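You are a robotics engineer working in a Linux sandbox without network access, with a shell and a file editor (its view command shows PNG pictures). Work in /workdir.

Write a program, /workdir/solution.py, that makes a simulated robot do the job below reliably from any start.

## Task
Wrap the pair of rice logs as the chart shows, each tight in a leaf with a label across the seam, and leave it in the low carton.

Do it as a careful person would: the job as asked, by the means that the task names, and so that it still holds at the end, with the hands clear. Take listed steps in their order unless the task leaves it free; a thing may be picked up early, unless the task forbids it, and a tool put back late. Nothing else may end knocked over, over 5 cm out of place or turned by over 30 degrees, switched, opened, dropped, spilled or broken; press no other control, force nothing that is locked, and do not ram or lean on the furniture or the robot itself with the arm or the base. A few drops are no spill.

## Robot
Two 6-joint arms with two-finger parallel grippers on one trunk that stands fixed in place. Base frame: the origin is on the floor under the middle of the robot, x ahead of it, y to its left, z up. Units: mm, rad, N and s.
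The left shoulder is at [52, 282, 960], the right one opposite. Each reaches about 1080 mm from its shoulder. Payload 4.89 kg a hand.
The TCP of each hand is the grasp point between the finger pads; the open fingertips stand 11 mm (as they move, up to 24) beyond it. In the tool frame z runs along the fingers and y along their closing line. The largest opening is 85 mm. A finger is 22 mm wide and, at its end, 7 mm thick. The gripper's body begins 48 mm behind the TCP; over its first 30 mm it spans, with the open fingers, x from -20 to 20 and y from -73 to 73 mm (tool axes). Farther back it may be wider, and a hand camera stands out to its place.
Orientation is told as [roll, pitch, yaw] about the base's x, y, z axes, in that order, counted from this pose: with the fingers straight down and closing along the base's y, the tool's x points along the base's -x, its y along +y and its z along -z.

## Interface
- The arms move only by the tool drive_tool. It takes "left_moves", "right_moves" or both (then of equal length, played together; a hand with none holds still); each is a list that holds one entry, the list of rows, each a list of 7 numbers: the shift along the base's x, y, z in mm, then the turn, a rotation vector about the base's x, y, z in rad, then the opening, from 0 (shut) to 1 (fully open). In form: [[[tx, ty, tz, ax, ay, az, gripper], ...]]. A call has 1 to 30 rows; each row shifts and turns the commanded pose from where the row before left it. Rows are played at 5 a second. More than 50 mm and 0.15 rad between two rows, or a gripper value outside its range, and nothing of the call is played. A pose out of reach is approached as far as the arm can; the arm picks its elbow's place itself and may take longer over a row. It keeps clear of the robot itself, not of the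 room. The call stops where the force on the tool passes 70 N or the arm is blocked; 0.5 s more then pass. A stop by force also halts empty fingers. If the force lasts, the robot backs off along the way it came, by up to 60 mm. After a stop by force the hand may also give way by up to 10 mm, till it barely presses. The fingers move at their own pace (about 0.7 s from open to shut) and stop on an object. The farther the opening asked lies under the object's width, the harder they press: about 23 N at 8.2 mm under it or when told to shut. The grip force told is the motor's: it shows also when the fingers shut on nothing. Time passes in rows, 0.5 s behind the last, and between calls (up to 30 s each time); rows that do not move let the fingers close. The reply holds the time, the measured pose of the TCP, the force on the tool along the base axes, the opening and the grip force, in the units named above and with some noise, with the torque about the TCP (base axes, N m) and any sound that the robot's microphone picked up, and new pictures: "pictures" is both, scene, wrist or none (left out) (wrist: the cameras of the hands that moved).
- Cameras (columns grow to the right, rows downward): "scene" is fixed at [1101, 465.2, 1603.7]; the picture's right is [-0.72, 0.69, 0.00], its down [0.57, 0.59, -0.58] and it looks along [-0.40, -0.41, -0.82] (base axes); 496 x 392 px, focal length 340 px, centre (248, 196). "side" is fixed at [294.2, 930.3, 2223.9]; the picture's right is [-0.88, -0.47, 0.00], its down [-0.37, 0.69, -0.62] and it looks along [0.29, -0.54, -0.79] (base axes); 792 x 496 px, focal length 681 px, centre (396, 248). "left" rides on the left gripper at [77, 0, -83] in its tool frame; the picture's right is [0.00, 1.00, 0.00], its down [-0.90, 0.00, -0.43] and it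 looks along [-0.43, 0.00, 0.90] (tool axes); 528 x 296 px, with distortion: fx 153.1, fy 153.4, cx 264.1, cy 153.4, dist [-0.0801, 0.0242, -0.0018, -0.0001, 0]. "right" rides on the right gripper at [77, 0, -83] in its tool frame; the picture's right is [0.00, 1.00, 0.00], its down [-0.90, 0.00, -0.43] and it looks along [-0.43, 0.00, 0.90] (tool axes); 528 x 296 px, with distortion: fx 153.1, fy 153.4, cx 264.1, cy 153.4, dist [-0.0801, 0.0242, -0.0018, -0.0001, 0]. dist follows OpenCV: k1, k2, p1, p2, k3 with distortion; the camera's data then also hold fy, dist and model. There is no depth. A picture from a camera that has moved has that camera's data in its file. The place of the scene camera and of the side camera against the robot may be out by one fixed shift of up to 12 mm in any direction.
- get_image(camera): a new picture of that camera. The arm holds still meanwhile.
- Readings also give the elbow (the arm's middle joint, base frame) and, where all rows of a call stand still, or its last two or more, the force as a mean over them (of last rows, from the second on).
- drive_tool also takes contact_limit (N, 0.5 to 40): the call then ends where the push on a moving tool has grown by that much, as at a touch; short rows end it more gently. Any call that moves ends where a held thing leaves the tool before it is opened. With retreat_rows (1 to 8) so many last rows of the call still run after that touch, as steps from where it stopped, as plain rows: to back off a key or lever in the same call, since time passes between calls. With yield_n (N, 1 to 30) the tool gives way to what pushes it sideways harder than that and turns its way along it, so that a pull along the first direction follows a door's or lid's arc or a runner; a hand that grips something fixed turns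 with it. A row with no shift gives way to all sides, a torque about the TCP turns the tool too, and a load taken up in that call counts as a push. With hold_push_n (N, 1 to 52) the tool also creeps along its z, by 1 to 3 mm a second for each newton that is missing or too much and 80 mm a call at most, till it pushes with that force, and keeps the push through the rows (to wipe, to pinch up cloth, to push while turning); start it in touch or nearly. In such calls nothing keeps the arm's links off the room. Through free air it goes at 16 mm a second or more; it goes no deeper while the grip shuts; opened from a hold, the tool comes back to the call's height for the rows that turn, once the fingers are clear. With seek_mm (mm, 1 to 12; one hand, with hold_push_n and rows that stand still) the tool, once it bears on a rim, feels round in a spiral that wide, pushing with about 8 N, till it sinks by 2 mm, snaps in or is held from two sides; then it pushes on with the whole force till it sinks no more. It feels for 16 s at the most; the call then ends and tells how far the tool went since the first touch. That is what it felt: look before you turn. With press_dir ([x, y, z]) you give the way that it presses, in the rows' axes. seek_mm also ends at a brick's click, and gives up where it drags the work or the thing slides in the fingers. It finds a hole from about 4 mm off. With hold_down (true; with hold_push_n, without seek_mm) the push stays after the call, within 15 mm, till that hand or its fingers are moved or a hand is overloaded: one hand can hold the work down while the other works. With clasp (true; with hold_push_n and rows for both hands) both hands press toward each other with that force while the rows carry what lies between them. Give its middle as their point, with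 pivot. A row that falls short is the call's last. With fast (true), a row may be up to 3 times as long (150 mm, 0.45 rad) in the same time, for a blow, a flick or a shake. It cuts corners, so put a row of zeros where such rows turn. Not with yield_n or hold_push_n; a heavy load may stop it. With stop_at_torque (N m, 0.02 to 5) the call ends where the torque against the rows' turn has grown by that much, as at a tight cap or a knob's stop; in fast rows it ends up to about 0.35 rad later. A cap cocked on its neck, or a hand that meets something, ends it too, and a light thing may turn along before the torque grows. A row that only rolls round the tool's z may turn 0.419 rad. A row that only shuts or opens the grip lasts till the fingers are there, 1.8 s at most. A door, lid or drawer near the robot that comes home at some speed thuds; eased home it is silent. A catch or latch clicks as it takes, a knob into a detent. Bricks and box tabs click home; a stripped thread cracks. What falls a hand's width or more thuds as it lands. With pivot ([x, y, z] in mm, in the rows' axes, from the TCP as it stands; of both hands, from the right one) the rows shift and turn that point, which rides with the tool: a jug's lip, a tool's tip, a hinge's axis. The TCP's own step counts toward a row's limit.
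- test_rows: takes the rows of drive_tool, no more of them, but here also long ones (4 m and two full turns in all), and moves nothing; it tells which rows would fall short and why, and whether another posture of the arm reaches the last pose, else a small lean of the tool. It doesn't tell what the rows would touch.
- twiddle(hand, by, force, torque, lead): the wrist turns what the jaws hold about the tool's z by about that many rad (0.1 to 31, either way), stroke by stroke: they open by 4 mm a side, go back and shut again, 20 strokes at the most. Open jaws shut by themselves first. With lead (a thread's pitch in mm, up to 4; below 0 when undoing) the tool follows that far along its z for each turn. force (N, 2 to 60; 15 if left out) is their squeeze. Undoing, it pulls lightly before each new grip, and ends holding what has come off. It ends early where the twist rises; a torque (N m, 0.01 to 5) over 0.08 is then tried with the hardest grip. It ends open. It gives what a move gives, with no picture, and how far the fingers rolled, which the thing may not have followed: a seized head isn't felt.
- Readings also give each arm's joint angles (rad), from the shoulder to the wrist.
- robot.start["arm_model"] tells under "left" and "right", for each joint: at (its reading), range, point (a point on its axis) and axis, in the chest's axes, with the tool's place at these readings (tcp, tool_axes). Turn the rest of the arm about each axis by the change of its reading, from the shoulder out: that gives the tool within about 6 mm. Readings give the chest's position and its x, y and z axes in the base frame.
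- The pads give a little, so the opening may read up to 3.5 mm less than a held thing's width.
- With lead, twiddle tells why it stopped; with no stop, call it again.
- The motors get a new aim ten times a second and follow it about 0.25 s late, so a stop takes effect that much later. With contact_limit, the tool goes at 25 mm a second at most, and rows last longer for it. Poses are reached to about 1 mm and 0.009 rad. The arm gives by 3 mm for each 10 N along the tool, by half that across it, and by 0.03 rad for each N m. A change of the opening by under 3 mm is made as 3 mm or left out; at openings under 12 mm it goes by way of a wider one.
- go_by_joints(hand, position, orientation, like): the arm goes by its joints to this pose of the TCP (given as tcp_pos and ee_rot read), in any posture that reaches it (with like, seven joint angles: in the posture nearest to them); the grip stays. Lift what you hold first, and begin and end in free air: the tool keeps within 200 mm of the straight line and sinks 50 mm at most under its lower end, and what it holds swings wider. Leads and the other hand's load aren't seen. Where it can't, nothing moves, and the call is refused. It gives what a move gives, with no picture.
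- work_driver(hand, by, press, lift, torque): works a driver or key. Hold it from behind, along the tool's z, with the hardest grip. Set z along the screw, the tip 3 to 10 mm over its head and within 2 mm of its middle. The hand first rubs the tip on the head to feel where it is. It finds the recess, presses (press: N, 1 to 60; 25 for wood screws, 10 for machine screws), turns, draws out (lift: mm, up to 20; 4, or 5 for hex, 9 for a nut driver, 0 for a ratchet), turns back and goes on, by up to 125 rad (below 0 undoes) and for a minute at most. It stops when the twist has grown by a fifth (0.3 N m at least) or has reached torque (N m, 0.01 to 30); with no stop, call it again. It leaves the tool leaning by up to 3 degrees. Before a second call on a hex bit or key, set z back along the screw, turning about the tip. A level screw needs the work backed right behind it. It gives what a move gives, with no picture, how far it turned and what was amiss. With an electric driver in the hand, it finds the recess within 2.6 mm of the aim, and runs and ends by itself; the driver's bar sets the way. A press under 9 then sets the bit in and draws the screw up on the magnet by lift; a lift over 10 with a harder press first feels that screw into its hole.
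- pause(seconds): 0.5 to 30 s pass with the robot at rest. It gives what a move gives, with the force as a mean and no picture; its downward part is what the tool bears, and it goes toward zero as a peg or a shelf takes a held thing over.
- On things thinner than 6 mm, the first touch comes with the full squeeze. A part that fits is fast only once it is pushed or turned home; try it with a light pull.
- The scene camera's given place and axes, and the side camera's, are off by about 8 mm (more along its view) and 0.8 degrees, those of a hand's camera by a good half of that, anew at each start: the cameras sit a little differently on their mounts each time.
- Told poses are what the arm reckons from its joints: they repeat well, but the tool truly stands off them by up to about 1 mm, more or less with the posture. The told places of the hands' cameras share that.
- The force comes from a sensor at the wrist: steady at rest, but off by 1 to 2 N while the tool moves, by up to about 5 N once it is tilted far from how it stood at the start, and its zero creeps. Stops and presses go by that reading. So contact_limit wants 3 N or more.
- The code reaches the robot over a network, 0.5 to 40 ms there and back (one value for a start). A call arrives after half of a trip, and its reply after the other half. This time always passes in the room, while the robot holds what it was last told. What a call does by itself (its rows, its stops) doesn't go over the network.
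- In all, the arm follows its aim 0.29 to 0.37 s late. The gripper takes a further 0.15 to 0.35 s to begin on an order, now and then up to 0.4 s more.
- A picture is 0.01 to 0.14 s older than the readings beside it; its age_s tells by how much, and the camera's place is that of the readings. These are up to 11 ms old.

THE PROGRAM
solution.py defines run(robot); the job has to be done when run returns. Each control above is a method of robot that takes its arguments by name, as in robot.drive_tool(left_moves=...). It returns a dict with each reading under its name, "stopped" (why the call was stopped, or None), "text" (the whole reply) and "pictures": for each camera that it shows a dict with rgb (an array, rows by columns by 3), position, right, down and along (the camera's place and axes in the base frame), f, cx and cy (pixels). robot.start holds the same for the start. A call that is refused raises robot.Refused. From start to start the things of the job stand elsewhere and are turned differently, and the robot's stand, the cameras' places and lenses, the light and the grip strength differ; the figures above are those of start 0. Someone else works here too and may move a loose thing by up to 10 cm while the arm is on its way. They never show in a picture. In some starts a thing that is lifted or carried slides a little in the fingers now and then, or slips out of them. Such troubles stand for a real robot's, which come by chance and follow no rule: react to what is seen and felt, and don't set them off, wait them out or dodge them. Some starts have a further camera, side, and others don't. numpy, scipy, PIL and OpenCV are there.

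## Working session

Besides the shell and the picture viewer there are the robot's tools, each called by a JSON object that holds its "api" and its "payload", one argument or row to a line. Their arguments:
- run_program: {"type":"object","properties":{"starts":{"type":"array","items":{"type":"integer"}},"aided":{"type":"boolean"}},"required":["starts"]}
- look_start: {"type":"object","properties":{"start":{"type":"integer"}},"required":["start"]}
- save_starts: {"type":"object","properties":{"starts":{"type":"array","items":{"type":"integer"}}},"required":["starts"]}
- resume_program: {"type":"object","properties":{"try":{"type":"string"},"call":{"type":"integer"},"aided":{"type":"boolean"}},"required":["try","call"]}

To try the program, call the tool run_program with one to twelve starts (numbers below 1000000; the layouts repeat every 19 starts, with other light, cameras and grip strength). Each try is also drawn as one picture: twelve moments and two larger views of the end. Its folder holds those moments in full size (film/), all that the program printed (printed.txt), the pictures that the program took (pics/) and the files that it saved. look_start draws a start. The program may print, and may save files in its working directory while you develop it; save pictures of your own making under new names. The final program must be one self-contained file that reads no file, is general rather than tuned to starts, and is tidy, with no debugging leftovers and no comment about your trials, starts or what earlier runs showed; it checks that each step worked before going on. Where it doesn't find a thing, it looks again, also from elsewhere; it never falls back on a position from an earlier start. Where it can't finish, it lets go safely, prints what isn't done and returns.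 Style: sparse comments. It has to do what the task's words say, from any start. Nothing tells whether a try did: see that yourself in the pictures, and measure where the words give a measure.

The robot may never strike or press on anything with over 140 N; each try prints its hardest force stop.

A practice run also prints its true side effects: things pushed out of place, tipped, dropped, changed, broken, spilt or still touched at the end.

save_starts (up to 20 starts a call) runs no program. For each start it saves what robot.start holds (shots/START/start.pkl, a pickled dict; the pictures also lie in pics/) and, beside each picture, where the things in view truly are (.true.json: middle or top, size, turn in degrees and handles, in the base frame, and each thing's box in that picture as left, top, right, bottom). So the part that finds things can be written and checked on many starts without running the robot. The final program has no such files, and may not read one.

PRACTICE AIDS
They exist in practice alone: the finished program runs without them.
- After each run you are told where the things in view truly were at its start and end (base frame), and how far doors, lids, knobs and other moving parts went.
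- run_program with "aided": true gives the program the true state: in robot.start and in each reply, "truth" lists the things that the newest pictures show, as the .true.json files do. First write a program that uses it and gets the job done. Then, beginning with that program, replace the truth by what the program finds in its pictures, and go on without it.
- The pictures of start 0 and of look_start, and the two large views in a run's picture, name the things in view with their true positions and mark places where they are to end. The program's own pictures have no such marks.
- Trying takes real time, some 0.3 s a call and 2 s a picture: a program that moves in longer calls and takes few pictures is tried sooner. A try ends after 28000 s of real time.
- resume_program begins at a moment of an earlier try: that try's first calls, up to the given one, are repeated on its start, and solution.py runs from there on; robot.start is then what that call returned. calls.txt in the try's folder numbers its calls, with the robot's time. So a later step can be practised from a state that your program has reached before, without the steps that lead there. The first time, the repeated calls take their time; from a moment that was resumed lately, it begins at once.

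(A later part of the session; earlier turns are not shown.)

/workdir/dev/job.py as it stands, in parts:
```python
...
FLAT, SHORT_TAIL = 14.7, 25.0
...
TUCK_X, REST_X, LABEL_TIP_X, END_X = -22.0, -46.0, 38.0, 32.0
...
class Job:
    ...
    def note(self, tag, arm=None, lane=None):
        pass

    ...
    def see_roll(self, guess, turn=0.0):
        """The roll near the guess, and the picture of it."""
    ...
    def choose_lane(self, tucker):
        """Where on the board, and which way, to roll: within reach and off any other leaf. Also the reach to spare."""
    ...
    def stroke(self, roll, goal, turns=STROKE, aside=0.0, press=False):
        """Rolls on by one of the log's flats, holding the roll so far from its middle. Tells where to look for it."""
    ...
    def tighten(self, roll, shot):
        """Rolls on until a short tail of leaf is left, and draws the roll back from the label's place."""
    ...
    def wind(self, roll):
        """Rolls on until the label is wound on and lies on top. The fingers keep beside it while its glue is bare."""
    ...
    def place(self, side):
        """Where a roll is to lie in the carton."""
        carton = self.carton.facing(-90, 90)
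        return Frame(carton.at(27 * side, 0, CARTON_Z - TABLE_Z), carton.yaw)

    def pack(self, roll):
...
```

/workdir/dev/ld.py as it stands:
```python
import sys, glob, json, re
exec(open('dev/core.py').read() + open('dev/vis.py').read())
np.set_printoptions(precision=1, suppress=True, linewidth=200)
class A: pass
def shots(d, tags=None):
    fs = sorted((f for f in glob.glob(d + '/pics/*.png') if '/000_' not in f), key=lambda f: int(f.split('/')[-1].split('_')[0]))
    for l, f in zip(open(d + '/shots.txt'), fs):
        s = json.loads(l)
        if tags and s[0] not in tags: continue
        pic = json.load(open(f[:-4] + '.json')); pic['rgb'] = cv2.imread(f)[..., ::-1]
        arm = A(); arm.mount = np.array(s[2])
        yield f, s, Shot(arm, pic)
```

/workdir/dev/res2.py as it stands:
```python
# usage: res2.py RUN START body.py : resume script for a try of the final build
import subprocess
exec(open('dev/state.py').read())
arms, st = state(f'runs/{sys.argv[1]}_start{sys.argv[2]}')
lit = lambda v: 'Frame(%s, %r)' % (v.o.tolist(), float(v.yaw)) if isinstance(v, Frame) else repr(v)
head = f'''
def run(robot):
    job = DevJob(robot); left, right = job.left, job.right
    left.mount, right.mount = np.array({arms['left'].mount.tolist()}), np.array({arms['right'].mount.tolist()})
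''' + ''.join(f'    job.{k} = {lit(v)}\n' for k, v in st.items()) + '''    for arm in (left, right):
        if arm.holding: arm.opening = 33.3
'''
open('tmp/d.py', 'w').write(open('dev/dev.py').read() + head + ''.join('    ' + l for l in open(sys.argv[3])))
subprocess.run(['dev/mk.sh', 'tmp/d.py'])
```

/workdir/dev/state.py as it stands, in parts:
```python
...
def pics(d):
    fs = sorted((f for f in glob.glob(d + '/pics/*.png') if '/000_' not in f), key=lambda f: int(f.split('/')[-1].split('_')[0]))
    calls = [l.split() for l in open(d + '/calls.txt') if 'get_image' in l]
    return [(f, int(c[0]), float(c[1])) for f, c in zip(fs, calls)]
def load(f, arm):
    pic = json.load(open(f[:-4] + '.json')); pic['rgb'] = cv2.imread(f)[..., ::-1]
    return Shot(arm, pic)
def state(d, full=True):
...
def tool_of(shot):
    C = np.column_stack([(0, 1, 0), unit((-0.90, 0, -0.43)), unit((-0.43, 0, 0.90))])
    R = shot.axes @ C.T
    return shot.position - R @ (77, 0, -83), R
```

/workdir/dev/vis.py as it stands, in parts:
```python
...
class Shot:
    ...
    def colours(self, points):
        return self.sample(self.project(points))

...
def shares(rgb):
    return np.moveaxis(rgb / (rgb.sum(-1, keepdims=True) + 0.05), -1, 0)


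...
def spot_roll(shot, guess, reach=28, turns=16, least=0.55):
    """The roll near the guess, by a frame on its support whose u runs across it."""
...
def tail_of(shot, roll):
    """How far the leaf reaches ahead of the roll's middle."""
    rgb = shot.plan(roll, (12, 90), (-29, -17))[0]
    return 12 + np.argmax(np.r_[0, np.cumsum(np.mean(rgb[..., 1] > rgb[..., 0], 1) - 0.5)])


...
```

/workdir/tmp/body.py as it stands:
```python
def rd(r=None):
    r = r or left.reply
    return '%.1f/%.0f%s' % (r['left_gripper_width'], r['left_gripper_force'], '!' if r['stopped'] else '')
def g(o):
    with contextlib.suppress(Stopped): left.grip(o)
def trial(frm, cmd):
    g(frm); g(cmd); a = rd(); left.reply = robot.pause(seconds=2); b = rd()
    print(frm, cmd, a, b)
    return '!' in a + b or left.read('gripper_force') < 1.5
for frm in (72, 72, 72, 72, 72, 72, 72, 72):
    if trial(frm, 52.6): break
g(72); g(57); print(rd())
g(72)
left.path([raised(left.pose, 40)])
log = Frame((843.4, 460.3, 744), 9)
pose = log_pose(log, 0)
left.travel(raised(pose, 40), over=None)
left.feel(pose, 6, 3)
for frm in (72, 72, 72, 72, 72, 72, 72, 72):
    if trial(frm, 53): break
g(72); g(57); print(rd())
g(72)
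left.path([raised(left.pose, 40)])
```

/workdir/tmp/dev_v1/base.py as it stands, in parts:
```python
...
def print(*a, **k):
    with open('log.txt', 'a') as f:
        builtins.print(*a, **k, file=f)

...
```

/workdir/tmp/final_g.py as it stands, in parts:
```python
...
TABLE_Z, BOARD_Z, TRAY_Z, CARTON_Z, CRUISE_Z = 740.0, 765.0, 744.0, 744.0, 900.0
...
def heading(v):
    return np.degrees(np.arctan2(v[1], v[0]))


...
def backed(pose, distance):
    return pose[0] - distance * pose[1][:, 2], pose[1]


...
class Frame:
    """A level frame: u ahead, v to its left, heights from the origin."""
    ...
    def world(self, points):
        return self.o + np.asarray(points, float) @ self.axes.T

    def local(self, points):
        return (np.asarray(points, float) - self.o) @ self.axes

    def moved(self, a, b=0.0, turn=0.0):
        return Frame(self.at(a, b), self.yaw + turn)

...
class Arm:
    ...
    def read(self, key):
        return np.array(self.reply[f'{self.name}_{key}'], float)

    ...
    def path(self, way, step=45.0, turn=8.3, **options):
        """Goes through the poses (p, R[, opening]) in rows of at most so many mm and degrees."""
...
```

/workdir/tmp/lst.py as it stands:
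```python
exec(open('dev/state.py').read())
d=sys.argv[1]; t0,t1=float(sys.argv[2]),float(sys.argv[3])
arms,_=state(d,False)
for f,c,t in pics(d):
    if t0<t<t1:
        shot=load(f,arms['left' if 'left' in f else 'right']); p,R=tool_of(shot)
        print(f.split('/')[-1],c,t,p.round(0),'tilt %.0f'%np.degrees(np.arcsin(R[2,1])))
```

View /workdir/tmp/m2.png

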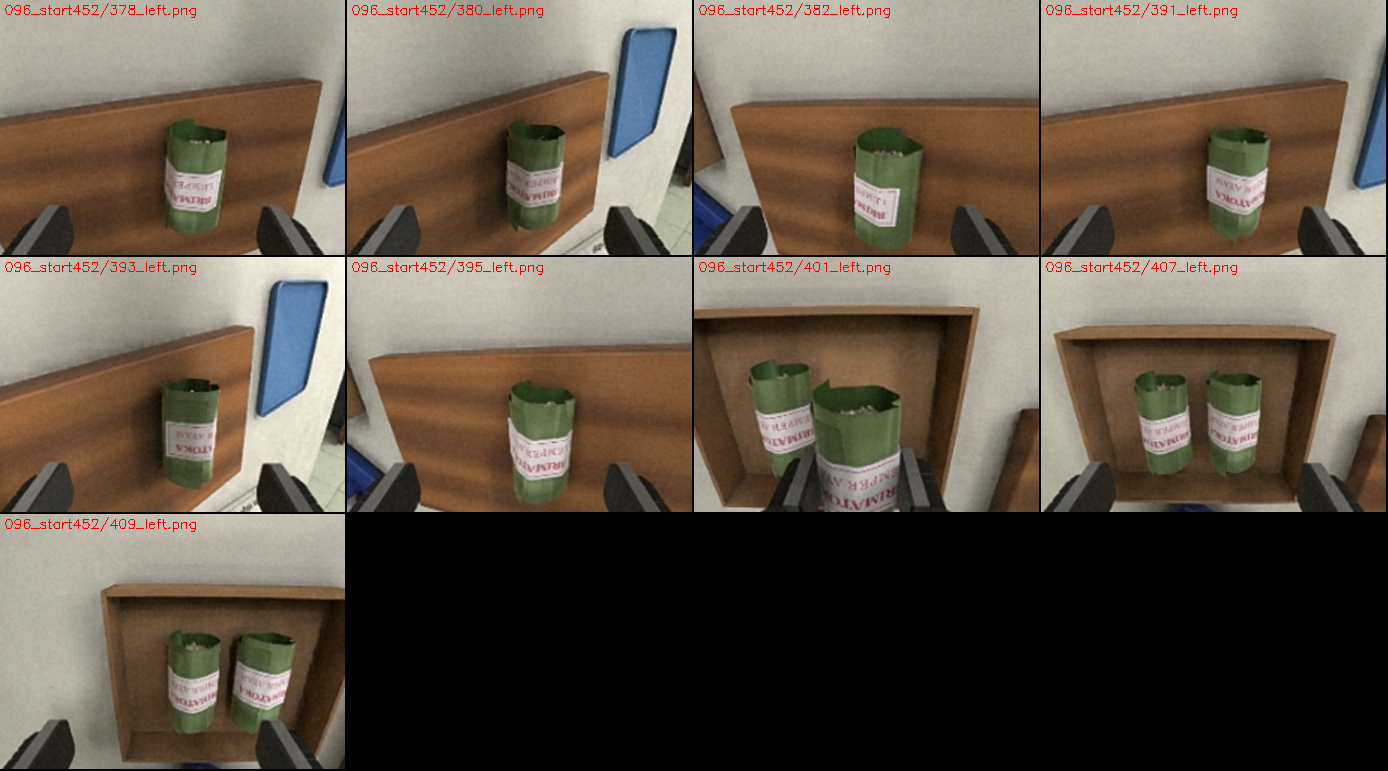

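```bash
cd /workdir && cat > tmp/b.py <<'E'
job.labels = [-27.0]
job.lane = job.choose_lane(left)[0]
print(job.lane.o, job.lane.yaw)
laid = job.lane.moved(TUCK_X + 6)
roll, shot = job.see_roll(laid)
off = roll.local(laid.o)[0]
job.tighten(roll.moved(0.8 * off if abs(off) < 7 else 0), shot)
E
python3 dev/res2.py 095 445 tmp/b.py; sed -n 200,204p runs/095_start445/calls.txt
```

```text
200 368.8 s drive_tool
201 371.2 s drive_tool
202 373.1 s drive_tool
203 373.1 s get_image
204 374.9 s drive_tool
```

{"api": "resume_program", "payload": {
  "try": "095_start445",
  "call": 202,
  "aided": true
}}

```text
start 445: the program ran to its end; ended at 445 s after 49 calls; force stops 0; side effects: none; picture: runs/097_start445/film.png
truly, at the start (base frame, mm): low carton top [773.0, -292.0, 744.0], turned -54.0 degrees; long banana leaf middle [814.0, 79.0, 765.0], its own corners [[902.0, 97.0, 765.0], [740.0, 129.0, 765.0], [727.0, 60.0, 765.0], [889.0, 29.0, 765.0]], 100% lying open; long banana leaf middle [792.0, -39.0, 765.0], its own corners [[879.0, -20.0, 765.0], [717.0, 11.0, 765.0], [704.0, -58.0, 765.0], [866.0, -89.0, 765.0]], 100% lying open; sticky rice log middle [793.0, 325.0, 760.0], turned -21.0 degrees; sticky rice log middle [858.0, 301.0, 760.0], turned -21.0 degrees; sticky label middle [1023.0, -250.0, 834.0], its own corners [[1001.0, -260.0, 858.0], [1026.0, -273.0, 858.0], [1044.0, -240.0, 809.0], [1019.0, -227.0, 809.0]], 71% lying open; sticky label middle [1070.0, -275.0, 834.0], its own corners [[1049.0, -285.0, 858.0], [1074.0, -298.0, 858.0], [1091.0, -265.0, 809.0], [1067.0, -252.0, 809.0]], 74% lying open; low carton middle [773.0, -292.0, 760.0], turned -54.0 degrees; small blue tray middle [825.0, 313.0, 745.0],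 turned -111.0 degrees; wrapping board middle [830.0, 15.0, 752.0], turned -101.0 degrees
truly, at the end (base frame, mm): low carton top [773.0, -292.0, 744.0], turned -54.0 degrees; long banana leaf middle [791.0, -317.0, 764.0], its own corners [[819.0, -290.0, 784.0], [822.0, -306.0, 750.0], [770.0, -351.0, 751.0], [764.0, -333.0, 784.0]], 27% lying open; long banana leaf middle [831.0, 114.0, 780.0], its own corners [[864.0, 90.0, 765.0], [864.0, 113.0, 794.0], [800.0, 141.0, 791.0], [798.0, 113.0, 765.0]], 28% lying open; sticky rice log middle [785.0, -317.0, 761.0], turned -54.0 degrees; sticky rice log middle [827.0, 112.0, 783.0], turned 67.0 degrees; sticky label middle [786.0, -312.0, 773.0], its own corners [[788.0, -292.0, 755.0], [766.0, -309.0, 755.0], [788.0, -338.0, 769.0], [810.0, -320.0, 768.0]], 69% lying open; sticky label middle [1070.0, -275.0, 834.0], its own corners [[1049.0, -285.0, 858.0], [1074.0, -298.0, 858.0], [1091.0, -265.0, 809.0], [1067.0, -252.0, 809.0]], 74% lying open; wrapping board middle [830.0, 15.0, 752.0], turned -101.0 degrees; small blue tray middle [826.0, 313.0, 745.0], turned -111.0 degrees; wrapping chart middle [1105.0, 166.0, 873.0], turned -81.0 degrees; low carton middle [773.0, -292.0, 760.0], turned -54.0 degrees; label holder middle [1078.0, -202.0, 791.0], turned -28.0 degrees
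```

```bash
cd /workdir && cut -c1-220 runs/097_start445/log.txt | head -30; grep -c . runs/097_start445/trace.txt; cut -c1-250 runs/097_start445/trace.txt | head -24
```

```text
[813.3  72.  765. ] -112
roll [-23.6   3.8] yaw 2.9 tail 43 turn 180 fit 1.00 0.92 | in(-23/-19 h1 b-2) out(13/22 h0 b10) top 37 log(-16 -3 h18) box 47
take t381 Fz12 w35.2 g7
A stroke failed: a finger stands on the roll
roll [-24.4   3.4] yaw 2.0 tail 44 turn 180 fit 1.00 0.92 | in(-23/-20 h0 b-3) out(13/22 h0 b10) top 37 log(-18 -2 h17) box 47
take t391 Fz6 w36.4 g12
A stroke failed: a finger stands on the roll
roll [-26.9   2.9] yaw 3.4 tail 46 turn 180 fit 1.00 0.90 | in(-26/-24 h1 b-2) out(13/22 h0 b10) top 37 log(-21 -2 h17) box 47
take t402 Fz4 w35.5 g9
A stroke failed: a finger stands on the roll
roll [-27.5   2.5] yaw 3.3 tail 46 turn 180 fit 1.00 0.82 | in(-30/-27 h1 b-1) out(12/21 h0 b10) top 36 log(-24 -1 h17) box 47
take t411 Fz3 w36.7 g12
roll [-9.2  3. ] yaw 4.2 tail 24 turn 180 fit 1.00 0.77 | in(-32/-27 h9 b-2) out(10/18 h0 b9) top 37 log(-13 -0 h18) box 34
take t424 Fz1 w35.2 g5
roll [-44.8   0.8] yaw -0.9 tail 27 turn 180 fit 1.00 0.90 | in(-62/-63 h8 b-2) out(-20/-17 h0 b5) top 37 log(-46 -2 h17) box 33
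take t435 Fz0 w36.7 g18
roll [-42.9   0.4] yaw -1.2 tail 20 turn 180 fit 1.00 0.97 | in(-57/-59 h28 b-3) out(-36/-32 h0 b5) top 37 log(-42 -2 h18) box 46
42
["left", ["travel", "find", "see_roll"], 374.9, [797.9, 73.9, 847.7], [0.2, 0.5, -0.7], [-0.0, 0.2, 0.1], [0.0, 1.8, -0.1], 84.8, 0.2, null]
["left", ["travel", "take", "stroke"], 376.7, [834.7, 114.8, 831.7], [-0.0, -0.4, 0.6], [-0.1, -0.1, -0.1], [0.9, 0.1, -1.1], 46.1, 0.1, null]
["left", ["feel", "take", "stroke"], 379.0, [828.8, 100.2, 799.3], [0.5, -0.8, 1.4], [-0.3, 0.0, -0.2], [1.7, -1.2, 4.5], 46.4, 2.2, null]
["left", ["grip", "clamp", "take"], 380.6, [828.8, 100.2, 799.3], [-0.2, -3.0, 5.3], [-0.7, 0.4, -0.1], [-0.4, -5.7, 11.6], 35.2, 6.6, null]
["left", ["grip", "release", "stroke"], 382.8, [828.8, 100.2, 799.3], [-0.5, -3.3, 5.8], [-1.0, 0.7, -0.1], [2.3, 0.2, -1.2], 44.4, 0.0, null]
["left", ["release", "stroke", "tighten"], 384.0, [833.7, 112.4, 826.3], [0.2, 0.3, -0.1], [-0.1, 0.0, -0.0], [0.8, -0.2, -0.6], 44.4, 0.1, null]
["left", ["travel", "find", "see_roll"], 385.9, [807.4, 87.2, 847.7], [0.0, 0.2, 0.3], [0.3, -0.1, -0.1], [0.7, 0.3, 0.5], 85.2, 0.0, null]
["left", ["travel", "take", "stroke"], 387.6, [834.6, 115.7, 831.7], [-0.0, 0.3, -0.2], [-0.4, 0.2, 0.1], [1.6, 0.2, -1.0], 53.2, 0.1, null]
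["left", ["feel", "take", "stroke"], 389.9, [828.7, 101.0, 799.3], [-0.1, -0.4, -0.4], [0.4, 0.1, -0.0], [0.8, 0.4, 0.1], 53.2, 0.0, null]
["left", ["grip", "clamp", "take"], 391.4, [828.7, 101.0, 799.3], [-0.1, -1.7, 3.1], [-0.1, 0.2, 0.1], [-0.1, -3.0, 6.0], 36.4, 12.5, null]
["left", ["grip", "release", "stroke"], 393.3, [828.7, 101.0, 799.3], [-0.2, -1.8, 3.3], [-0.1, 0.2, 0.1], [1.3, -0.3, -0.4], 44.4, 0.0, null]
["left", ["release", "stroke", "tighten"], 394.6, [833.6, 113.2, 826.3], [0.4, -0.4, -0.2], [-0.1, 0.2, 0.1], [2.1, 0.4, -0.8], 44.4, 0.1, null]
["left", ["travel", "find", "see_roll"], 396.2, [807.3, 88.1, 847.7], [0.2, -0.8, -0.2], [0.1, 0.1, 0.2], [0.4, 0.4, -0.1], 85.2, 0.1, null]
["left", ["travel", "take", "stroke"], 398.0, [835.1, 118.1, 831.7], [0.0, 0.8, -0.3], [0.0, 0.1, -0.4], [1.1, -0.1, -0.9], 53.2, 0.0, null]
["left", ["feel", "take", "stroke"], 400.3, [829.2, 103.5, 799.3], [0.2, 0.3, 0.1], [0.1, 0.2, -0.0], [0.9, -0.8, -0.9], 53.2, 0.0, null]
["left", ["grip", "clamp", "take"], 401.6, [829.2, 103.5, 799.3], [-0.1, -0.8, 3.3], [-0.4, -0.2, -0.0], [0.2, -2.3, 4.4], 35.5, 9.2, null]
["left", ["grip", "release", "stroke"], 403.1, [829.2, 103.5, 799.3], [-0.2, -0.9, 3.4], [-0.4, -0.0, -0.0], [1.9, -0.3, -1.1], 43.5, 0.0, null]
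["left", ["release", "stroke", "tighten"], 404.3, [834.1, 115.7, 826.3], [-0.3, 0.6, -0.1], [0.2, -0.2, 0.1], [1.4, -0.1, -1.1], 43.5, 0.1, null]
["left", ["travel", "find", "see_roll"], 406.0, [807.8, 90.6, 847.7], [-0.5, 0.0, 0.8], [0.1, -0.1, -0.0], [-0.4, 1.2, 0.4], 85.2, 0.0, null]
["left", ["travel", "take", "stroke"], 407.8, [834.9, 118.9, 831.7], [0.2, 0.2, -0.1], [-0.1, -0.1, 0.3], [1.7, 0.8, -0.2], 53.2, 0.1, null]
["left", ["feel", "take", "stroke"], 410.1, [829.0, 104.3, 799.3], [-1.3, -0.3, -1.1], [-0.0, 0.0, -0.3], [1.5, 0.3, -1.1], 53.2, 0.1, null]
["left", ["grip", "clamp", "take"], 411.3, [829.0, 104.3, 799.3], [-0.4, -0.6, 1.6], [-0.2, -0.0, -0.2], [0.7, -2.2, 2.7], 36.7, 12.4, null]
["left", ["turn", "stroke", "tighten"], 413.6, [818.3, 75.5, 799.6], [-0.7, -1.0, 1.5], [-0.1, 0.1, -0.1], [-2.6, 0.2, 4.4], 35.5, 8.9, null]
["left", ["stroke", "tighten", "run"], 414.5, [818.0, 75.0, 797.8], [-0.7, -1.6, 3.1], [-0.0, 0.2, -0.0], [-1.9, -2.2, 6.6], 35.5, 9.0, null]
```

```bash
cd /workdir && cat > tmp/off.py <<'E'
exec(open('dev/state.py').read())
def rice_at(shot, roll):
    cells = np.array([[(a, -29, h) for a in np.arange(-24, 32)] for h in np.arange(0, 24)], float)
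    rgb = shot.colours(roll.world(cells))
    r, g, b = shares(rgb)
    rice = (np.abs(r - g) < 0.03) & (r - b < 0.17) & (r > b) & (rgb[..., 0] > 0.25)
    a = cells[..., 0][rice]
    return (np.percentile(a, 5) + np.percentile(a, 95)) / 2 if len(a) > 10 else np.nan, len(a)
for r in sys.argv[1:]:
  for d in sorted(glob.glob(f'runs/{r}_start*')):
    arms, st = state(d, False); s = ''; prev = None; k = 9
    for f, c, t in pics(d):
        pic=json.load(open(f[:-4]+'.json')); sh=A(); sh.position=np.array(pic['position']); sh.axes=np.column_stack([pic[k_] for k_ in ('right','down','along')])
        p,R=tool_of(sh); tilt=np.degrees(np.arcsin(R[2,1]))
        k = 0 if 795 < p[2] < 815 else k + 1
        if k == 1 and 'left' in f and 844 < p[2] < 850 and abs(tilt) < 2:
            shot = load(f, arms['left'])
            guess = Frame((*p[:2], BOARD_Z), heading(-R[:, 1])).moved(-20, 15)
            roll = spot_roll(shot, guess)
            if roll: s += '  off %.1f rice %.1f (%d) tail %d |' % (roll.local(guess.o)[0], *rice_at(shot, roll), tail_of(shot, roll))
    print(d[5:], s, flush=True)
E
(python3 tmp/off.py 086 089 > tmp/d1.txt 2>&1 & python3 tmp/off.py 095 055 > tmp/d2.txt 2>&1; wait); cat tmp/d1.txt tmp/d2.txt | cut -c1-160
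```

```text
086_start407   off 1.2 rice -4.5 (244) tail 37 |  off 2.3 rice -4.0 (267) tail 44 |
086_start408   off 2.4 rice 0.0 (267) tail 34 |  off 3.8 rice 1.5 (158) tail 33 |
086_start409   off 1.2 rice 4.4 (146) tail 34 |  off 1.1 rice 1.0 (187) tail 37 |
086_start410   off -0.6 rice 7.8 (350) tail 31 |  off 3.9 rice 4.5 (331) tail 29 |
086_start411   off 1.8 rice -5.0 (202) tail 38 |  off 3.7 rice -2.0 (418) tail 41 |
086_start412   off 5.4 rice 4.5 (282) tail 28 |  off 4.3 rice 4.0 (274) tail 36 |
086_start413   off 6.7 rice 6.0 (527) tail 29 |  off 2.6 rice -3.0 (318) tail 37 |
086_start414   off 4.8 rice 3.0 (247) tail 31 |  off 3.7 rice -1.7 (239) tail 33 |
086_start415   off 0.8 rice 4.9 (216) tail 36 |  off 2.0 rice 4.5 (186) tail 35 |
086_start416   off 3.3 rice 8.9 (298) tail 33 |  off 1.3 rice 4.0 (233) tail 36 |
086_start417   off -0.7 rice 3.5 (145) tail 35 |  off 2.4 rice -5.1 (118) tail 33 |
086_start418   off 4.5 rice 6.0 (375) tail 30 |  off 4.6 rice -6.1 (126) tail 33 |
089_start420   off 7.4 rice 4.0 (280) tail 33 |  off 6.6 rice -4.0 (232) tail 32 |
089_start421   off 3.6 rice 3.5 (204) tail 27 |  off 0.3 rice -0.5 (156) tail 37 |
089_start422   off 4.3 rice 3.4 (316) tail 34 |  off 4.4 rice -19.2 (31) tail 35 |
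089_start424   off 0.7 rice 5.0 (129) tail 37 |  off 2.7 rice -5.1 (197) tail 34 |
089_start425   off 4.6 rice 2.0 (380) tail 28 |  off 4.3 rice 1.5 (304) tail 29 |
089_start426   off 5.7 rice 3.0 (534) tail 31 |  off 1.1 rice -4.0 (269) tail 34 |
089_start429   off 2.2 rice 1.8 (171) tail 27 |  off 5.4 rice 1.5 (371) tail 24 |
089_start431   off 4.0 rice 8.1 (438) tail 29 |  off 3.9 rice 1.7 (390) tail 34 |
089_start433   off 4.4 rice 1.9 (255) tail 29 |  off 4.9 rice 2.5 (273) tail 34 |
089_start435   off 1.3 rice 5.5 (442) tail 32 |  off 1.2 rice 6.0 (312) tail 32 |
089_start438   off 6.4 rice 7.0 (207) tail 32 |  off 3.0 rice 5.0 (141) tail 39 |
089_start442   off 1.7 rice 7.0 (264) tail 28 |  off 5.0 rice 5.5 (375) tail 30 |
095_start443   off 2.5 rice 10.0 (201) tail 29 |  off 2.1 rice -4.5 (134) tail 37 |
095_start444   off 2.3 rice 5.3 (128) tail 33 |  off 3.9 rice -2.5 (311) tail 39 |
095_start445   off 5.8 rice 4.6 (440) tail 32 |  off 6.9 rice -2.3 (349) tail 43 |
095_start446   off 6.6 rice 9.5 (343) tail 33 |  off 4.9 rice -5.5 (154) tail 28 |
095_start447   off 2.6 rice -5.0 (144) tail 40 |  off 2.4 rice 6.0 (229) tail 32 |
095_start448   off 2.8 rice 3.9 (273) tail 28 |  off 4.2 rice 1.8 (610) tail 30 |
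095_start449   off 1.7 rice 4.5 (249) tail 34 |  off -0.7 rice -4.0 (311) tail 35 |
095_start450   off 3.7 rice 5.0 (139) tail 37 |  off 3.7 rice -3.9 (256) tail 33 |
095_start451   off 1.2 rice 3.6 (218) tail 35 |  off 0.9 rice 4.3 (227) tail 36 |
095_start452   off 6.7 rice 3.5 (240) tail 34 |  off 4.1 rice 2.5 (234) tail 35 |
095_start453   off 3.9 rice 9.5 (287) tail 29 |  off 8.5 rice 4.5 (348) tail 32 |
095_start454   off 4.2 rice 9.0 (324) tail 29 |  off 3.2 rice -3.7 (233) tail 34 |
055_start361   off 3.4 rice -4.2 (229) tail 40 |  off 3.7 rice -4.1 (278) tail 43 |
055_start362   off 3.7 rice 4.6 (58) tail 35 |  off 5.3 rice -18.0 (31) tail 40 |
055_start363   off 3.4 rice -4.0 (238) tail 40 |  off 1.8 rice 0.8 (166) tail 37 |
055_start364   off 4.8 rice -7.5 (86) tail 45 |  off 7.3 rice 2.5 (128) tail 45 |
055_start367   off 4.2 rice -17.9 (38) tail 39 |  off 2.2 rice 4.5 (44) tail 36 |
055_start368   off 2.2 rice -0.5 (37) tail 37 |  off 1.9 rice -10.1 (26) tail 38 |
055_start371   off 0.2 rice -4.0 (195) tail 37 |  off 4.3 rice -4.5 (221) tail 41 |
055_start373   off 4.1 rice 1.5 (171) tail 41 |  off 3.7 rice -3.1 (337) tail 41 |
055_start375   off 2.5 rice 5.0 (105) tail 40 |  off 2.9 rice -6.5 (156) tail 43 |
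055_start376   off 2.8 rice 1.0 (65) tail 37 |  off 3.8 rice -1.3 (214) tail 33 |
055_start378   off 5.2 rice 2.5 (282) tail 45 |  off 4.5 rice -2.0 (296) tail 44 |
055_start379   off 1.7 rice -3.3 (307) tail 34 |  off 4.2 rice -3.0 (299) tail 37 |
```

```bash
cd /workdir && sed -i 's/0.8 \* off if abs(off) < 7 else 0/0.8 * off if -5 < off < 12 else 0/' dev/job.py && grep -n "0.8 \* off" dev/job.py && cat > tmp/b.py <<'E'
job.labels = [-27.0]
job.lane = job.choose_lane(left)[0]
job.labelled = True
job.packed = {1: job.place(1)}
print(job.lane.o, job.lane.yaw)
job.pack(job.wind(job.lane.moved(-6)))
E
python3 dev/res2.py 095 448 tmp/b.py
```

```text
371:        return roll.moved(0.8 * off if -5 < off < 12 else 0), shot
```

{"api": "resume_program", "payload": {
  "try": "095_start448",
  "call": 251,
  "aided": true
}}

```text
start 448: the program ran to its end; ended at 606 s after 99 calls; force stops 0; side effects: none; picture: runs/098_start448/film.png
truly, at the start (base frame, mm): low carton top [787.0, -223.0, 744.0], turned -104.0 degrees; long banana leaf middle [810.0, 190.0, 765.0], its own corners [[899.0, 205.0, 765.0], [738.0, 242.0, 765.0], [722.0, 174.0, 765.0], [883.0, 137.0, 765.0]], 100% lying open; long banana leaf middle [784.0, 73.0, 765.0], its own corners [[872.0, 88.0, 765.0], [711.0, 125.0, 765.0], [696.0, 57.0, 765.0], [856.0, 20.0, 765.0]], 100% lying open; sticky rice log middle [747.0, 406.0, 760.0], turned -12.0 degrees; sticky rice log middle [816.0, 392.0, 760.0], turned -12.0 degrees; sticky label middle [962.0, -196.0, 834.0], its own corners [[942.0, -208.0, 858.0], [968.0, -219.0, 858.0], [982.0, -184.0, 809.0], [956.0, -174.0, 809.0]], 71% lying open; sticky label middle [1012.0, -217.0, 834.0], its own corners [[992.0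, -229.0, 858.0], [1018.0, -240.0, 858.0], [1032.0, -205.0, 809.0], [1006.0, -195.0, 809.0]], 71% lying open; low carton middle [787.0, -223.0, 760.0], turned -104.0 degrees; small blue tray middle [782.0, 399.0, 745.0], turned -102.0 degrees; wrapping board middle [824.0, 125.0, 752.0], turned -103.0 degrees
truly, at the end (base frame, mm): low carton top [787.0, -223.0, 744.0], turned -104.0 degrees; long banana leaf middle [779.0, -251.0, 762.0], its own corners [[815.0, -263.0, 783.0], [809.0, -261.0, 745.0], [741.0, -247.0, 744.0], [747.0, -244.0, 782.0]], 26% lying open; long banana leaf middle [792.0, -201.0, 760.0], its own corners [[824.0, -219.0, 778.0], [824.0, -206.0, 745.0], [757.0, -190.0, 744.0], [756.0, -202.0, 777.0]], 26% lying open; sticky rice log middle [776.0, -247.0, 761.0], turned -105.0 degrees; sticky rice log middle [784.0, -194.0, 762.0], turned -106.0 degrees; sticky label middle [777.0, -246.0, 772.0], its own corners [[795.0, -234.0, 759.0], [768.0, -226.0, 759.0], [759.0, -261.0, 762.0], [786.0, -268.0, 762.0]], 68% lying open; sticky label middle [791.0, -201.0, 771.0], its own corners [[810.0, -183.0, 768.0], [783.0, -176.0, 769.0], [775.0, -210.0, 752.0], [802.0, -218.0, 752.0]], 66% lying open; small blue tray middle [782.0, 399.0, 745.0], turned -102.0 degrees; low carton middle [787.0, -223.0, 760.0], turned -104.0 degrees; wrapping board middle [824.0, 125.0, 752.0], turned -103.0 degrees
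```

```bash
cd /workdir && cut -c1-220 runs/098_start448/log.txt | head -40
```

```text
[792.1 144.4 765. ] -106
roll [-5.1  1.4] yaw -0.9 tail 14 turn 180 fit 1.00 0.72 | in(-25/-26 h14 b-1) out(12/9 h0 b2) top 36 log(-7 -5 h17) box 33 label(47/46 h1 b0)(-16/-15 h0 b2)
take t460 Fz3 w36.0 g16
roll [-2.8  1.6] yaw 0.7 tail 14 turn 153 fit 0.97 0.72 | in(-24/-24 h15 b-1) out(12/11 h0 b3) top 36 log(-4 -5 h17) box 33 label(18/20 h37 b2)(-15/-14 h0 b3)
take t473 Fz2 w36.0 g15
roll [-2.3  0.6] yaw 0.7 tail 14 turn 156 fit 1.00 0.73 | in(-24/-22 h15 b-2) out(12/12 h0 b2) top 36 log(-4 -6 h17) box 33 label(18/21 h37 b1)(-14/-13 h0 b2)
take t485 Fz1 w36.0 g12
roll [-1.9  1.3] yaw 0.7 tail 14 turn 148 fit 1.00 0.71 | in(-25/-21 h14 b-2) out(12/13 h4 b2) top 36 log(-3 -5 h18) box 36 label(19/20 h40 b2)(-12/-12 h0 b1)
take t497 Fz1 w34.4 g5
roll [7.7 0.7] yaw 1.5 tail 16 turn 180 fit 1.00 0.79 | in(-9/-9 h26 b-3) out(12/13 h0 b1) top 37 log(8 -8 h19) box 44 label(43/43 h20 b1)(-10/-11 h9 b-0)
take t512 Fz3 w35.6 g15
roll [18.6  0.5] yaw 1.1 tail 16 turn 180 fit 0.93 0.80 | in(16/13 h36 b-4) out(10/9 h0 b0) top 39 log(21 -10 h18) box 46 label(46/46 h6 b-1)(1/1 h24 b-1)
take t525 Fz5 w35.6 g18
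roll [32.7 -0.9] yaw 1.3 tail 13 turn 180 fit 0.87 0.74 | in(40/37 h35 b-4) out(12/12 h11 b-0) top 38 log(32 -10 h17) box 34 label(46/44 h0 b-2)(21/21 h34 b-1)
take t538 Fz1 w35.6 g15
roll [28.1  1.8] yaw 0.9 tail 13 turn -87 fit 0.60 0.59 | in(45/45 h29 b-2) out(10/10 h26 b1) top 42 log(29 -8 h18) box 48 label(31/30 h0 b-0)(31/30 h39 b-0)
take t552 Fz4 w36.0 g19
roll [38.8 -0.2] yaw -0.7 tail 16 turn 0 fit 0.57 0.64 | in(53/56 h8 b-4) out(34/35 h38 b-1) top 38 log(38 -11 h17) box 35 label(22/21 h8 b-2)(57/57 h26 b-2)
from 40: -17
take t566 Fz1 w37.2 g23
roll [33.8 -0.9] yaw 0.5 tail 14 turn 0 fit 0.57 0.50 | in(35/37 h0 b-4) out(48/48 h34 b-1) top 38 log(34 -11 h18) box 47 label(17/17 h24 b-3)(52/52 h8 b-2)
from 40: 10
from -20: 0
carry right 1
take t589 Fz0 w35.2 g12
aim [ 0.1 -0.2  0. ] 0.82
packed [-0.1 -0.6  0. ] 0 | in(2/3 h0 b-3) out(15/15 h34 b-1) top 38 in(59/62 h0 b-5) out(59/58 h38 b1) top 39 log(0 -11 h18) box 47 log(54 -6 h17) box 47 label(-17/-17 h24 b-2)(18/19 h8 b-2) label(36/35 h15 b-4)(71/71 h
packed [-0.7 -0.2  0. ] 0 | in(5/8 h0 b-5) out(5/4 h38 b1) top 39 in(-52/-51 h0 b-3) out(-39/-39 h34 b-1) top 38 log(-0 -6 h17) box 47 log(-54 -11 h18) box 47 label(-18/-19 h15 b-4)(17/17 h18 b-5) label(-71/-71 h24 b-2)(
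```

```bash
cd /workdir && cat > tmp/b.py <<'E'
job.labels = [-27.0]
job.lane = job.choose_lane(left)[0]
job.labelled = True
def release(arm):
    job.note('hung', left, job.lane)
    arm.path([(arm.p + 4 * job.lane.u, arm.R, 44)], step=4)
    job.note('hung', left, job.lane)
    arm.path([(arm.p + 3 * job.lane.u, arm.R, 44)], step=2)
    job.note('hung', left, job.lane)
    arm.path([backed(arm.pose, 30)], step=15)
job.release = release
roll = job.lane.moved(-6)
for k in range(4):
    roll, shot = job.see_roll(roll, 16)
    goal = job.lane.moved(min(END_X, job.lane.local(roll.o)[0] + FLAT))
    roll = job.stroke(roll, goal, aside=28.5)
job.see_roll(roll, 16)
E
python3 dev/res2.py 095 448 tmp/b.py
```

```text
(no output)
```

{"api": "resume_program", "payload": {
  "try": "095_start448",
  "call": 251,
  "aided": true
}}

```text
start 448: the program ran to its end; ended at 511 s after 50 calls; force stops 0; side effects: none; picture: runs/099_start448/film.png
truly, at the start (base frame, mm): low carton top [787.0, -223.0, 744.0], turned -104.0 degrees; long banana leaf middle [810.0, 190.0, 765.0], its own corners [[899.0, 205.0, 765.0], [738.0, 242.0, 765.0], [722.0, 174.0, 765.0], [883.0, 137.0, 765.0]], 100% lying open; long banana leaf middle [784.0, 73.0, 765.0], its own corners [[872.0, 88.0, 765.0], [711.0, 125.0, 765.0], [696.0, 57.0, 765.0], [856.0, 20.0, 765.0]], 100% lying open; sticky rice log middle [747.0, 406.0, 760.0], turned -12.0 degrees; sticky rice log middle [816.0, 392.0, 760.0], turned -12.0 degrees; sticky label middle [962.0, -196.0, 834.0], its own corners [[942.0, -208.0, 858.0], [968.0, -219.0, 858.0], [982.0, -184.0, 809.0], [956.0, -174.0, 809.0]], 71% lying open; sticky label middle [1012.0, -217.0, 834.0], its own corners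 [[992.0, -229.0, 858.0], [1018.0, -240.0, 858.0], [1032.0, -205.0, 809.0], [1006.0, -195.0, 809.0]], 71% lying open; low carton middle [787.0, -223.0, 760.0], turned -104.0 degrees; small blue tray middle [782.0, 399.0, 745.0], turned -102.0 degrees; wrapping board middle [824.0, 125.0, 752.0], turned -103.0 degrees
truly, at the end (base frame, mm): low carton top [787.0, -223.0, 744.0], turned -104.0 degrees; long banana leaf middle [779.0, -251.0, 762.0], its own corners [[815.0, -263.0, 783.0], [809.0, -261.0, 745.0], [741.0, -247.0, 744.0], [747.0, -244.0, 782.0]], 26% lying open; long banana leaf middle [780.0, 107.0, 785.0], its own corners [[816.0, 108.0, 804.0], [807.0, 84.0, 775.0], [740.0, 103.0, 777.0], [749.0, 125.0, 802.0]], 27% lying open; sticky rice log middle [774.0, 112.0, 782.0], turned -112.0 degrees; sticky label middle [777.0, -246.0, 772.0], its own corners [[795.0, -234.0, 759.0], [768.0, -226.0, 759.0], [759.0, -261.0, 762.0], [786.0, -268.0, 762.0]], 68% lying open; sticky label middle [782.0, 116.0, 791.0], its own corners [[797.0, 121.0, 770.0], [771.0, 130.0, 770.0], [762.0, 98.0, 794.0], [790.0, 91.0, 794.0]], 67% lying open; wrapping board middle [824.0, 125.0, 752.0], turned -103.0 degrees; low carton middle [787.0, -223.0, 760.0], turned -104.0 degrees; small blue tray middle [782.0, 399.0, 745.0], turned -102.0 degrees; label holder middle [1014.0, -143.0, 791.0], turned -23.0 degrees; wrapping chart middle [1106.0, 176.0, 873.0], turned -95.0 degrees
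```

```bash
cd /workdir && cut -c1-220 runs/099_start448/log.txt | head -40
```

```text
roll [-4.9  1.1] yaw -1.1 tail 14 turn 180 fit 0.97 0.72 | in(-25/-26 h14 b-1) out(12/9 h0 b2) top 36 log(-7 -5 h17) box 33 label(47/46 h1 b0)(-16/-15 h0 b2)
take t460 Fz0 w36.0 g15
hung t462 Fz1 w36.0 g15 | in(-3/-5 h30 b-2) out(12/12 h0 b3) top 38 log(11 -6 h19) box 49 label(48/48 h2 b2)(-8/-8 h14 b1)
hung t464 Fz0 w44.0 g0 | in(-2/-2 h32 b-2) out(12/12 h0 b3) top 39 log(13 -7 h19) box 50 label(48/49 h3 b2)(-7/-7 h16 b1)
hung t465 Fz1 w44.0 g0 | in(1/1 h33 b-3) out(12/12 h0 b3) top 40 log(15 -6 h19) box 50 label(49/49 h1 b2)(-6/-5 h17 b1)
roll [13.   4.3] yaw 2.3 tail 18 turn 180 fit 1.00 0.85 | in(2/0 h34 b-2) out(12/12 h0 b3) top 39 log(16 -6 h20) box 49 label(48/49 h2 b2)(-5/-5 h18 b2)
take t474 Fz1 w36.8 g15
hung t476 Fz2 w36.4 g17 | in(31/28 h38 b-5) out(13/10 h6 b-1) top 40 log(28 -11 h18) box 35 label(47/47 h0 b-3)(14/14 h31 b-3)
hung t478 Fz1 w44.4 g0 | in(33/29 h38 b-5) out(13/11 h7 b-1) top 39 log(30 -10 h17) box 35 label(47/47 h0 b-3)(15/16 h32 b-1)
hung t479 Fz1 w44.4 g0 | in(35/33 h38 b-4) out(14/11 h8 b-1) top 39 log(31 -10 h17) box 35 label(47/47 h0 b-3)(17/17 h32 b-2)
roll [29.3 -0. ] yaw -1.1 tail 15 turn 180 fit 0.97 0.84 | in(34/30 h38 b-4) out(13/11 h8 b-1) top 39 log(30 -10 h17) box 35 label(47/47 h0 b-3)(15/16 h32 b-1)
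take t487 Fz3 w36.0 g14
hung t490 Fz2 w36.4 g16 | in(49/46 h30 b-5) out(12/15 h23 b-1) top 42 log(31 -10 h18) box 47 label(35/34 h0 b-3)(32/32 h38 b-2)
hung t491 Fz0 w44.4 g0 | in(52/52 h28 b-6) out(15/16 h25 b-2) top 40 log(34 -10 h18) box 48 label(35/34 h0 b-4)(36/37 h39 b-3)
hung t492 Fz1 w44.4 g0 | in(53/53 h28 b-5) out(16/18 h25 b-2) top 40 log(36 -11 h17) box 49 label(35/34 h0 b-4)(39/38 h38 b-3)
roll [34.2 -1. ] yaw -0.0 tail 14 turn -86 fit 0.70 0.49 | in(52/51 h28 b-5) out(15/16 h25 b-2) top 40 log(34 -10 h18) box 48 label(35/34 h0 b-4)(36/37 h38 b-3)
take t502 Fz1 w35.6 g10
hung t504 Fz-0 w36.0 g12 | in(52/49 h14 b-4) out(23/24 h38 b-0) top 39 log(32 -9 h19) box 37 label(19/19 h4 b-3)(47/48 h32 b-1)
hung t506 Fz0 w44.0 g0 | in(54/54 h11 b-4) out(29/31 h38 b-1) top 39 log(36 -8 h17) box 34 label(22/21 h5 b-2)(54/53 h28 b-1)
hung t507 Fz0 w44.0 g0 | in(54/54 h11 b-4) out(28/30 h38 b-2) top 38 log(36 -8 h17) box 34 label(21/20 h5 b-3)(53/52 h29 b-2)
roll [36.2 -0.2] yaw 0.8 tail 15 turn -24 fit 0.63 0.62 | in(54/54 h11 b-4) out(28/31 h38 b-2) top 39 log(36 -8 h17) box 34 label(21/20 h5 b-3)(53/52 h29 b-2)
```

```bash
cd /workdir && python3 tmp/lst.py runs/089_start425 425 450; wc -l runs/093_start425/calls.txt; grep -n "43[3-9]\.[0-9] s" runs/093_start425/calls.txt runs/089_start425/calls.txt; python3 dev/res2.py 089 425 tmp/b.py
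```

```text
279_left.png 238 435.7 [768. 117. 844.] tilt 16
287_left.png 246 447.4 [769. 102. 844.] tilt 16
277 runs/093_start425/calls.txt
runs/093_start425/calls.txt:236:236 433.8 s drive_tool
runs/093_start425/calls.txt:237:237 435.7 s drive_tool
runs/093_start425/calls.txt:238:238 437.5 s drive_tool
runs/093_start425/calls.txt:239:239 437.6 s get_image
runs/089_start425/calls.txt:236:236 433.8 s drive_tool
runs/089_start425/calls.txt:237:237 435.7 s drive_tool
runs/089_start425/calls.txt:238:238 435.7 s get_image
runs/089_start425/calls.txt:239:239 437.8 s drive_tool
```

{"api": "resume_program", "payload": {
  "try": "089_start425",
  "call": 237,
  "aided": true
}}

```text
start 425: the program ran to its end; ended at 492 s after 50 calls; force stops 0; side effects: none; picture: runs/100_start425/film.png
truly, at the start (base frame, mm): low carton top [764.0, -217.0, 744.0], turned -103.0 degrees; long banana leaf middle [805.0, 191.0, 765.0], its own corners [[892.0, 215.0, 765.0], [728.0, 237.0, 765.0], [719.0, 167.0, 765.0], [883.0, 146.0, 765.0]], 100% lying open; long banana leaf middle [790.0, 72.0, 765.0], its own corners [[876.0, 96.0, 765.0], [713.0, 118.0, 765.0], [703.0, 48.0, 765.0], [867.0, 27.0, 765.0]], 100% lying open; sticky rice log middle [735.0, 380.0, 760.0], turned 18.0 degrees; sticky rice log middle [802.0, 402.0, 760.0], turned 18.0 degrees; sticky label middle [891.0, -197.0, 834.0], its own corners [[868.0, -202.0, 858.0], [888.0, -221.0, 858.0], [913.0, -193.0, 809.0], [893.0, -174.0, 809.0]], 71% lying open; sticky label middle [931.0, -234.0, 834.0], its own corners [[908.0, -238.0, 858.0], [928.0, -257.0, 858.0], [953.0, -229.0, 809.0], [933.0, -211.0, 809.0]], 73% lying open; low carton middle [764.0, -217.0, 760.0], turned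 -103.0 degrees; label holder middle [957.0, -165.0, 791.0], turned -42.0 degrees; small blue tray middle [769.0, 391.0, 745.0], turned -72.0 degrees
truly, at the end (base frame, mm): low carton top [764.0, -217.0, 744.0], turned -103.0 degrees; long banana leaf middle [756.0, -245.0, 762.0], its own corners [[792.0, -258.0, 782.0], [787.0, -256.0, 745.0], [719.0, -241.0, 744.0], [725.0, -238.0, 782.0]], 27% lying open; long banana leaf middle [784.0, 116.0, 787.0], its own corners [[824.0, 131.0, 787.0], [814.0, 96.0, 797.0], [746.0, 108.0, 799.0], [755.0, 140.0, 787.0]], 28% lying open; sticky rice log middle [754.0, -240.0, 761.0], turned -103.0 degrees; sticky rice log middle [782.0, 113.0, 783.0], turned 81.0 degrees; sticky label middle [757.0, -241.0, 772.0], its own corners [[776.0, -226.0, 760.0], [749.0, -220.0, 759.0], [738.0, -256.0, 761.0], [765.0, -263.0, 760.0]], 73% lying open; sticky label middle [785.0, 125.0, 781.0], its own corners [[796.0, 108.0, 765.0], [769.0, 112.0, 765.0], [770.0, 120.0, 805.0], [798.0, 116.0, 804.0]], 47% lying open; wrapping board middle [825.0, 128.0, 752.0], turned -97.0 degrees; low carton middle [764.0, -217.0, 760.0], turned -103.0 degrees; label holder middle [957.0, -165.0, 791.0], turned -42.0 degrees; small blue tray middle [769.0, 391.0, 745.0], turned -72.0 degrees; wrapping chart middle [1076.0, 281.0, 873.0], turned -83.0 degrees
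```

```bash
cd /workdir && cut -c1-220 runs/100_start425/log.txt | head -40
```

```text
roll [-6.8 -3.4] yaw 0.8 tail 14 turn 180 fit 1.00 0.83 | in(-27/-26 h14 b-5) out(8/10 h0 b-0) top 36 log(-8 -5 h18) box 34 label(45/45 h0 b-2)(-17/-18 h0 b-3)
take t443 Fz2 w35.7 g11
hung t445 Fz1 w35.1 g10 | in(-5/-5 h30 b-2) out(9/8 h0 b4) top 40 log(10 -1 h20) box 50 label(46/46 h0 b0)(-13/-11 h14 b1)
hung t447 Fz-0 w44.1 g0 | in(-4/-6 h32 b-2) out(9/9 h0 b4) top 40 log(11 -1 h20) box 50 label(44/43 h12 b-0)(-12/-10 h15 b1)
hung t448 Fz-1 w44.1 g0 | in(-1/-2 h32 b-2) out(9/9 h0 b4) top 41 log(13 -2 h20) box 51 label(45/45 h8 b0)(-11/-9 h16 b1)
roll [-4.1  0.9] yaw -0.2 tail 15 turn 180 fit 1.00 0.80 | in(-24/-25 h15 b-0) out(10/9 h0 b4) top 36 log(-4 -1 h18) box 33 label(24/22 h34 b2)(-16/-16 h0 b1)
take t457 Fz2 w35.7 g13
hung t459 Fz1 w35.7 g12 | in(-2/-0 h32 b-1) out(10/10 h0 b4) top 38 log(13 -1 h19) box 49 label(45/46 h8 b1)(-9/-9 h16 b1)
hung t461 Fz-1 w43.5 g0 | in(2/-0 h34 b-2) out(10/10 h0 b4) top 39 log(15 -1 h19) box 50 label(46/46 h8 b1)(-8/-7 h18 b1)
hung t462 Fz0 w43.5 g0 | in(3/2 h34 b-2) out(9/10 h0 b4) top 40 log(16 -0 h19) box 49 label(46/47 h6 b1)(-7/-6 h19 b1)
roll [13.3  3.2] yaw 0.7 tail 16 turn 180 fit 1.00 0.85 | in(2/-0 h34 b-2) out(9/10 h0 b4) top 39 log(15 -1 h19) box 49 label(46/46 h8 b1)(-8/-7 h18 b1)
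take t470 Fz4 w36.0 g12
hung t472 Fz-0 w35.1 g10 | in(33/30 h38 b-5) out(9/8 h8 b1) top 39 log(30 -4 h18) box 41 label(45/44 h0 b-3)(15/16 h34 b-3)
hung t474 Fz-1 w44.4 g0 | in(34/30 h38 b-4) out(9/7 h8 b1) top 39 log(30 -4 h18) box 38 label(45/44 h0 b-3)(15/16 h33 b-2)
hung t475 Fz-0 w44.4 g0 | in(37/34 h38 b-4) out(9/9 h10 b1) top 38 log(33 -4 h18) box 41 label(45/44 h0 b-3)(18/19 h33 b-3)
roll [27.4 -0.1] yaw -3.0 tail 15 turn 180 fit 1.00 0.83 | in(32/27 h38 b-4) out(9/7 h7 b1) top 39 log(30 -4 h18) box 37 label(45/44 h0 b-3)(13/14 h32 b-2)
take t484 Fz2 w35.7 g11
hung t486 Fz-0 w35.7 g11 | in(51/47 h31 b-4) out(14/18 h25 b1) top 43 log(35 -4 h18) box 48 label(35/34 h0 b-3)(34/35 h42 b-2)
hung t488 Fz0 w44.7 g0 | in(47/47 h31 b-4) out(11/15 h22 b-0) top 39 log(34 -4 h17) box 47 label(35/35 h0 b-3)(31/31 h40 b-3)
hung t489 Fz2 w45.3 g2 | in(49/50 h30 b-3) out(13/18 h23 b-0) top 39 log(36 -3 h17) box 47 label(36/37 h0 b-2)(34/34 h40 b-2)
roll [31.2  0.6] yaw 2.6 tail 14 turn -105 fit 1.00 0.64 | in(45/45 h33 b-3) out(9/12 h22 b0) top 39 log(34 -3 h18) box 46 label(36/37 h0 b-2)(29/28 h40 b-2)
```

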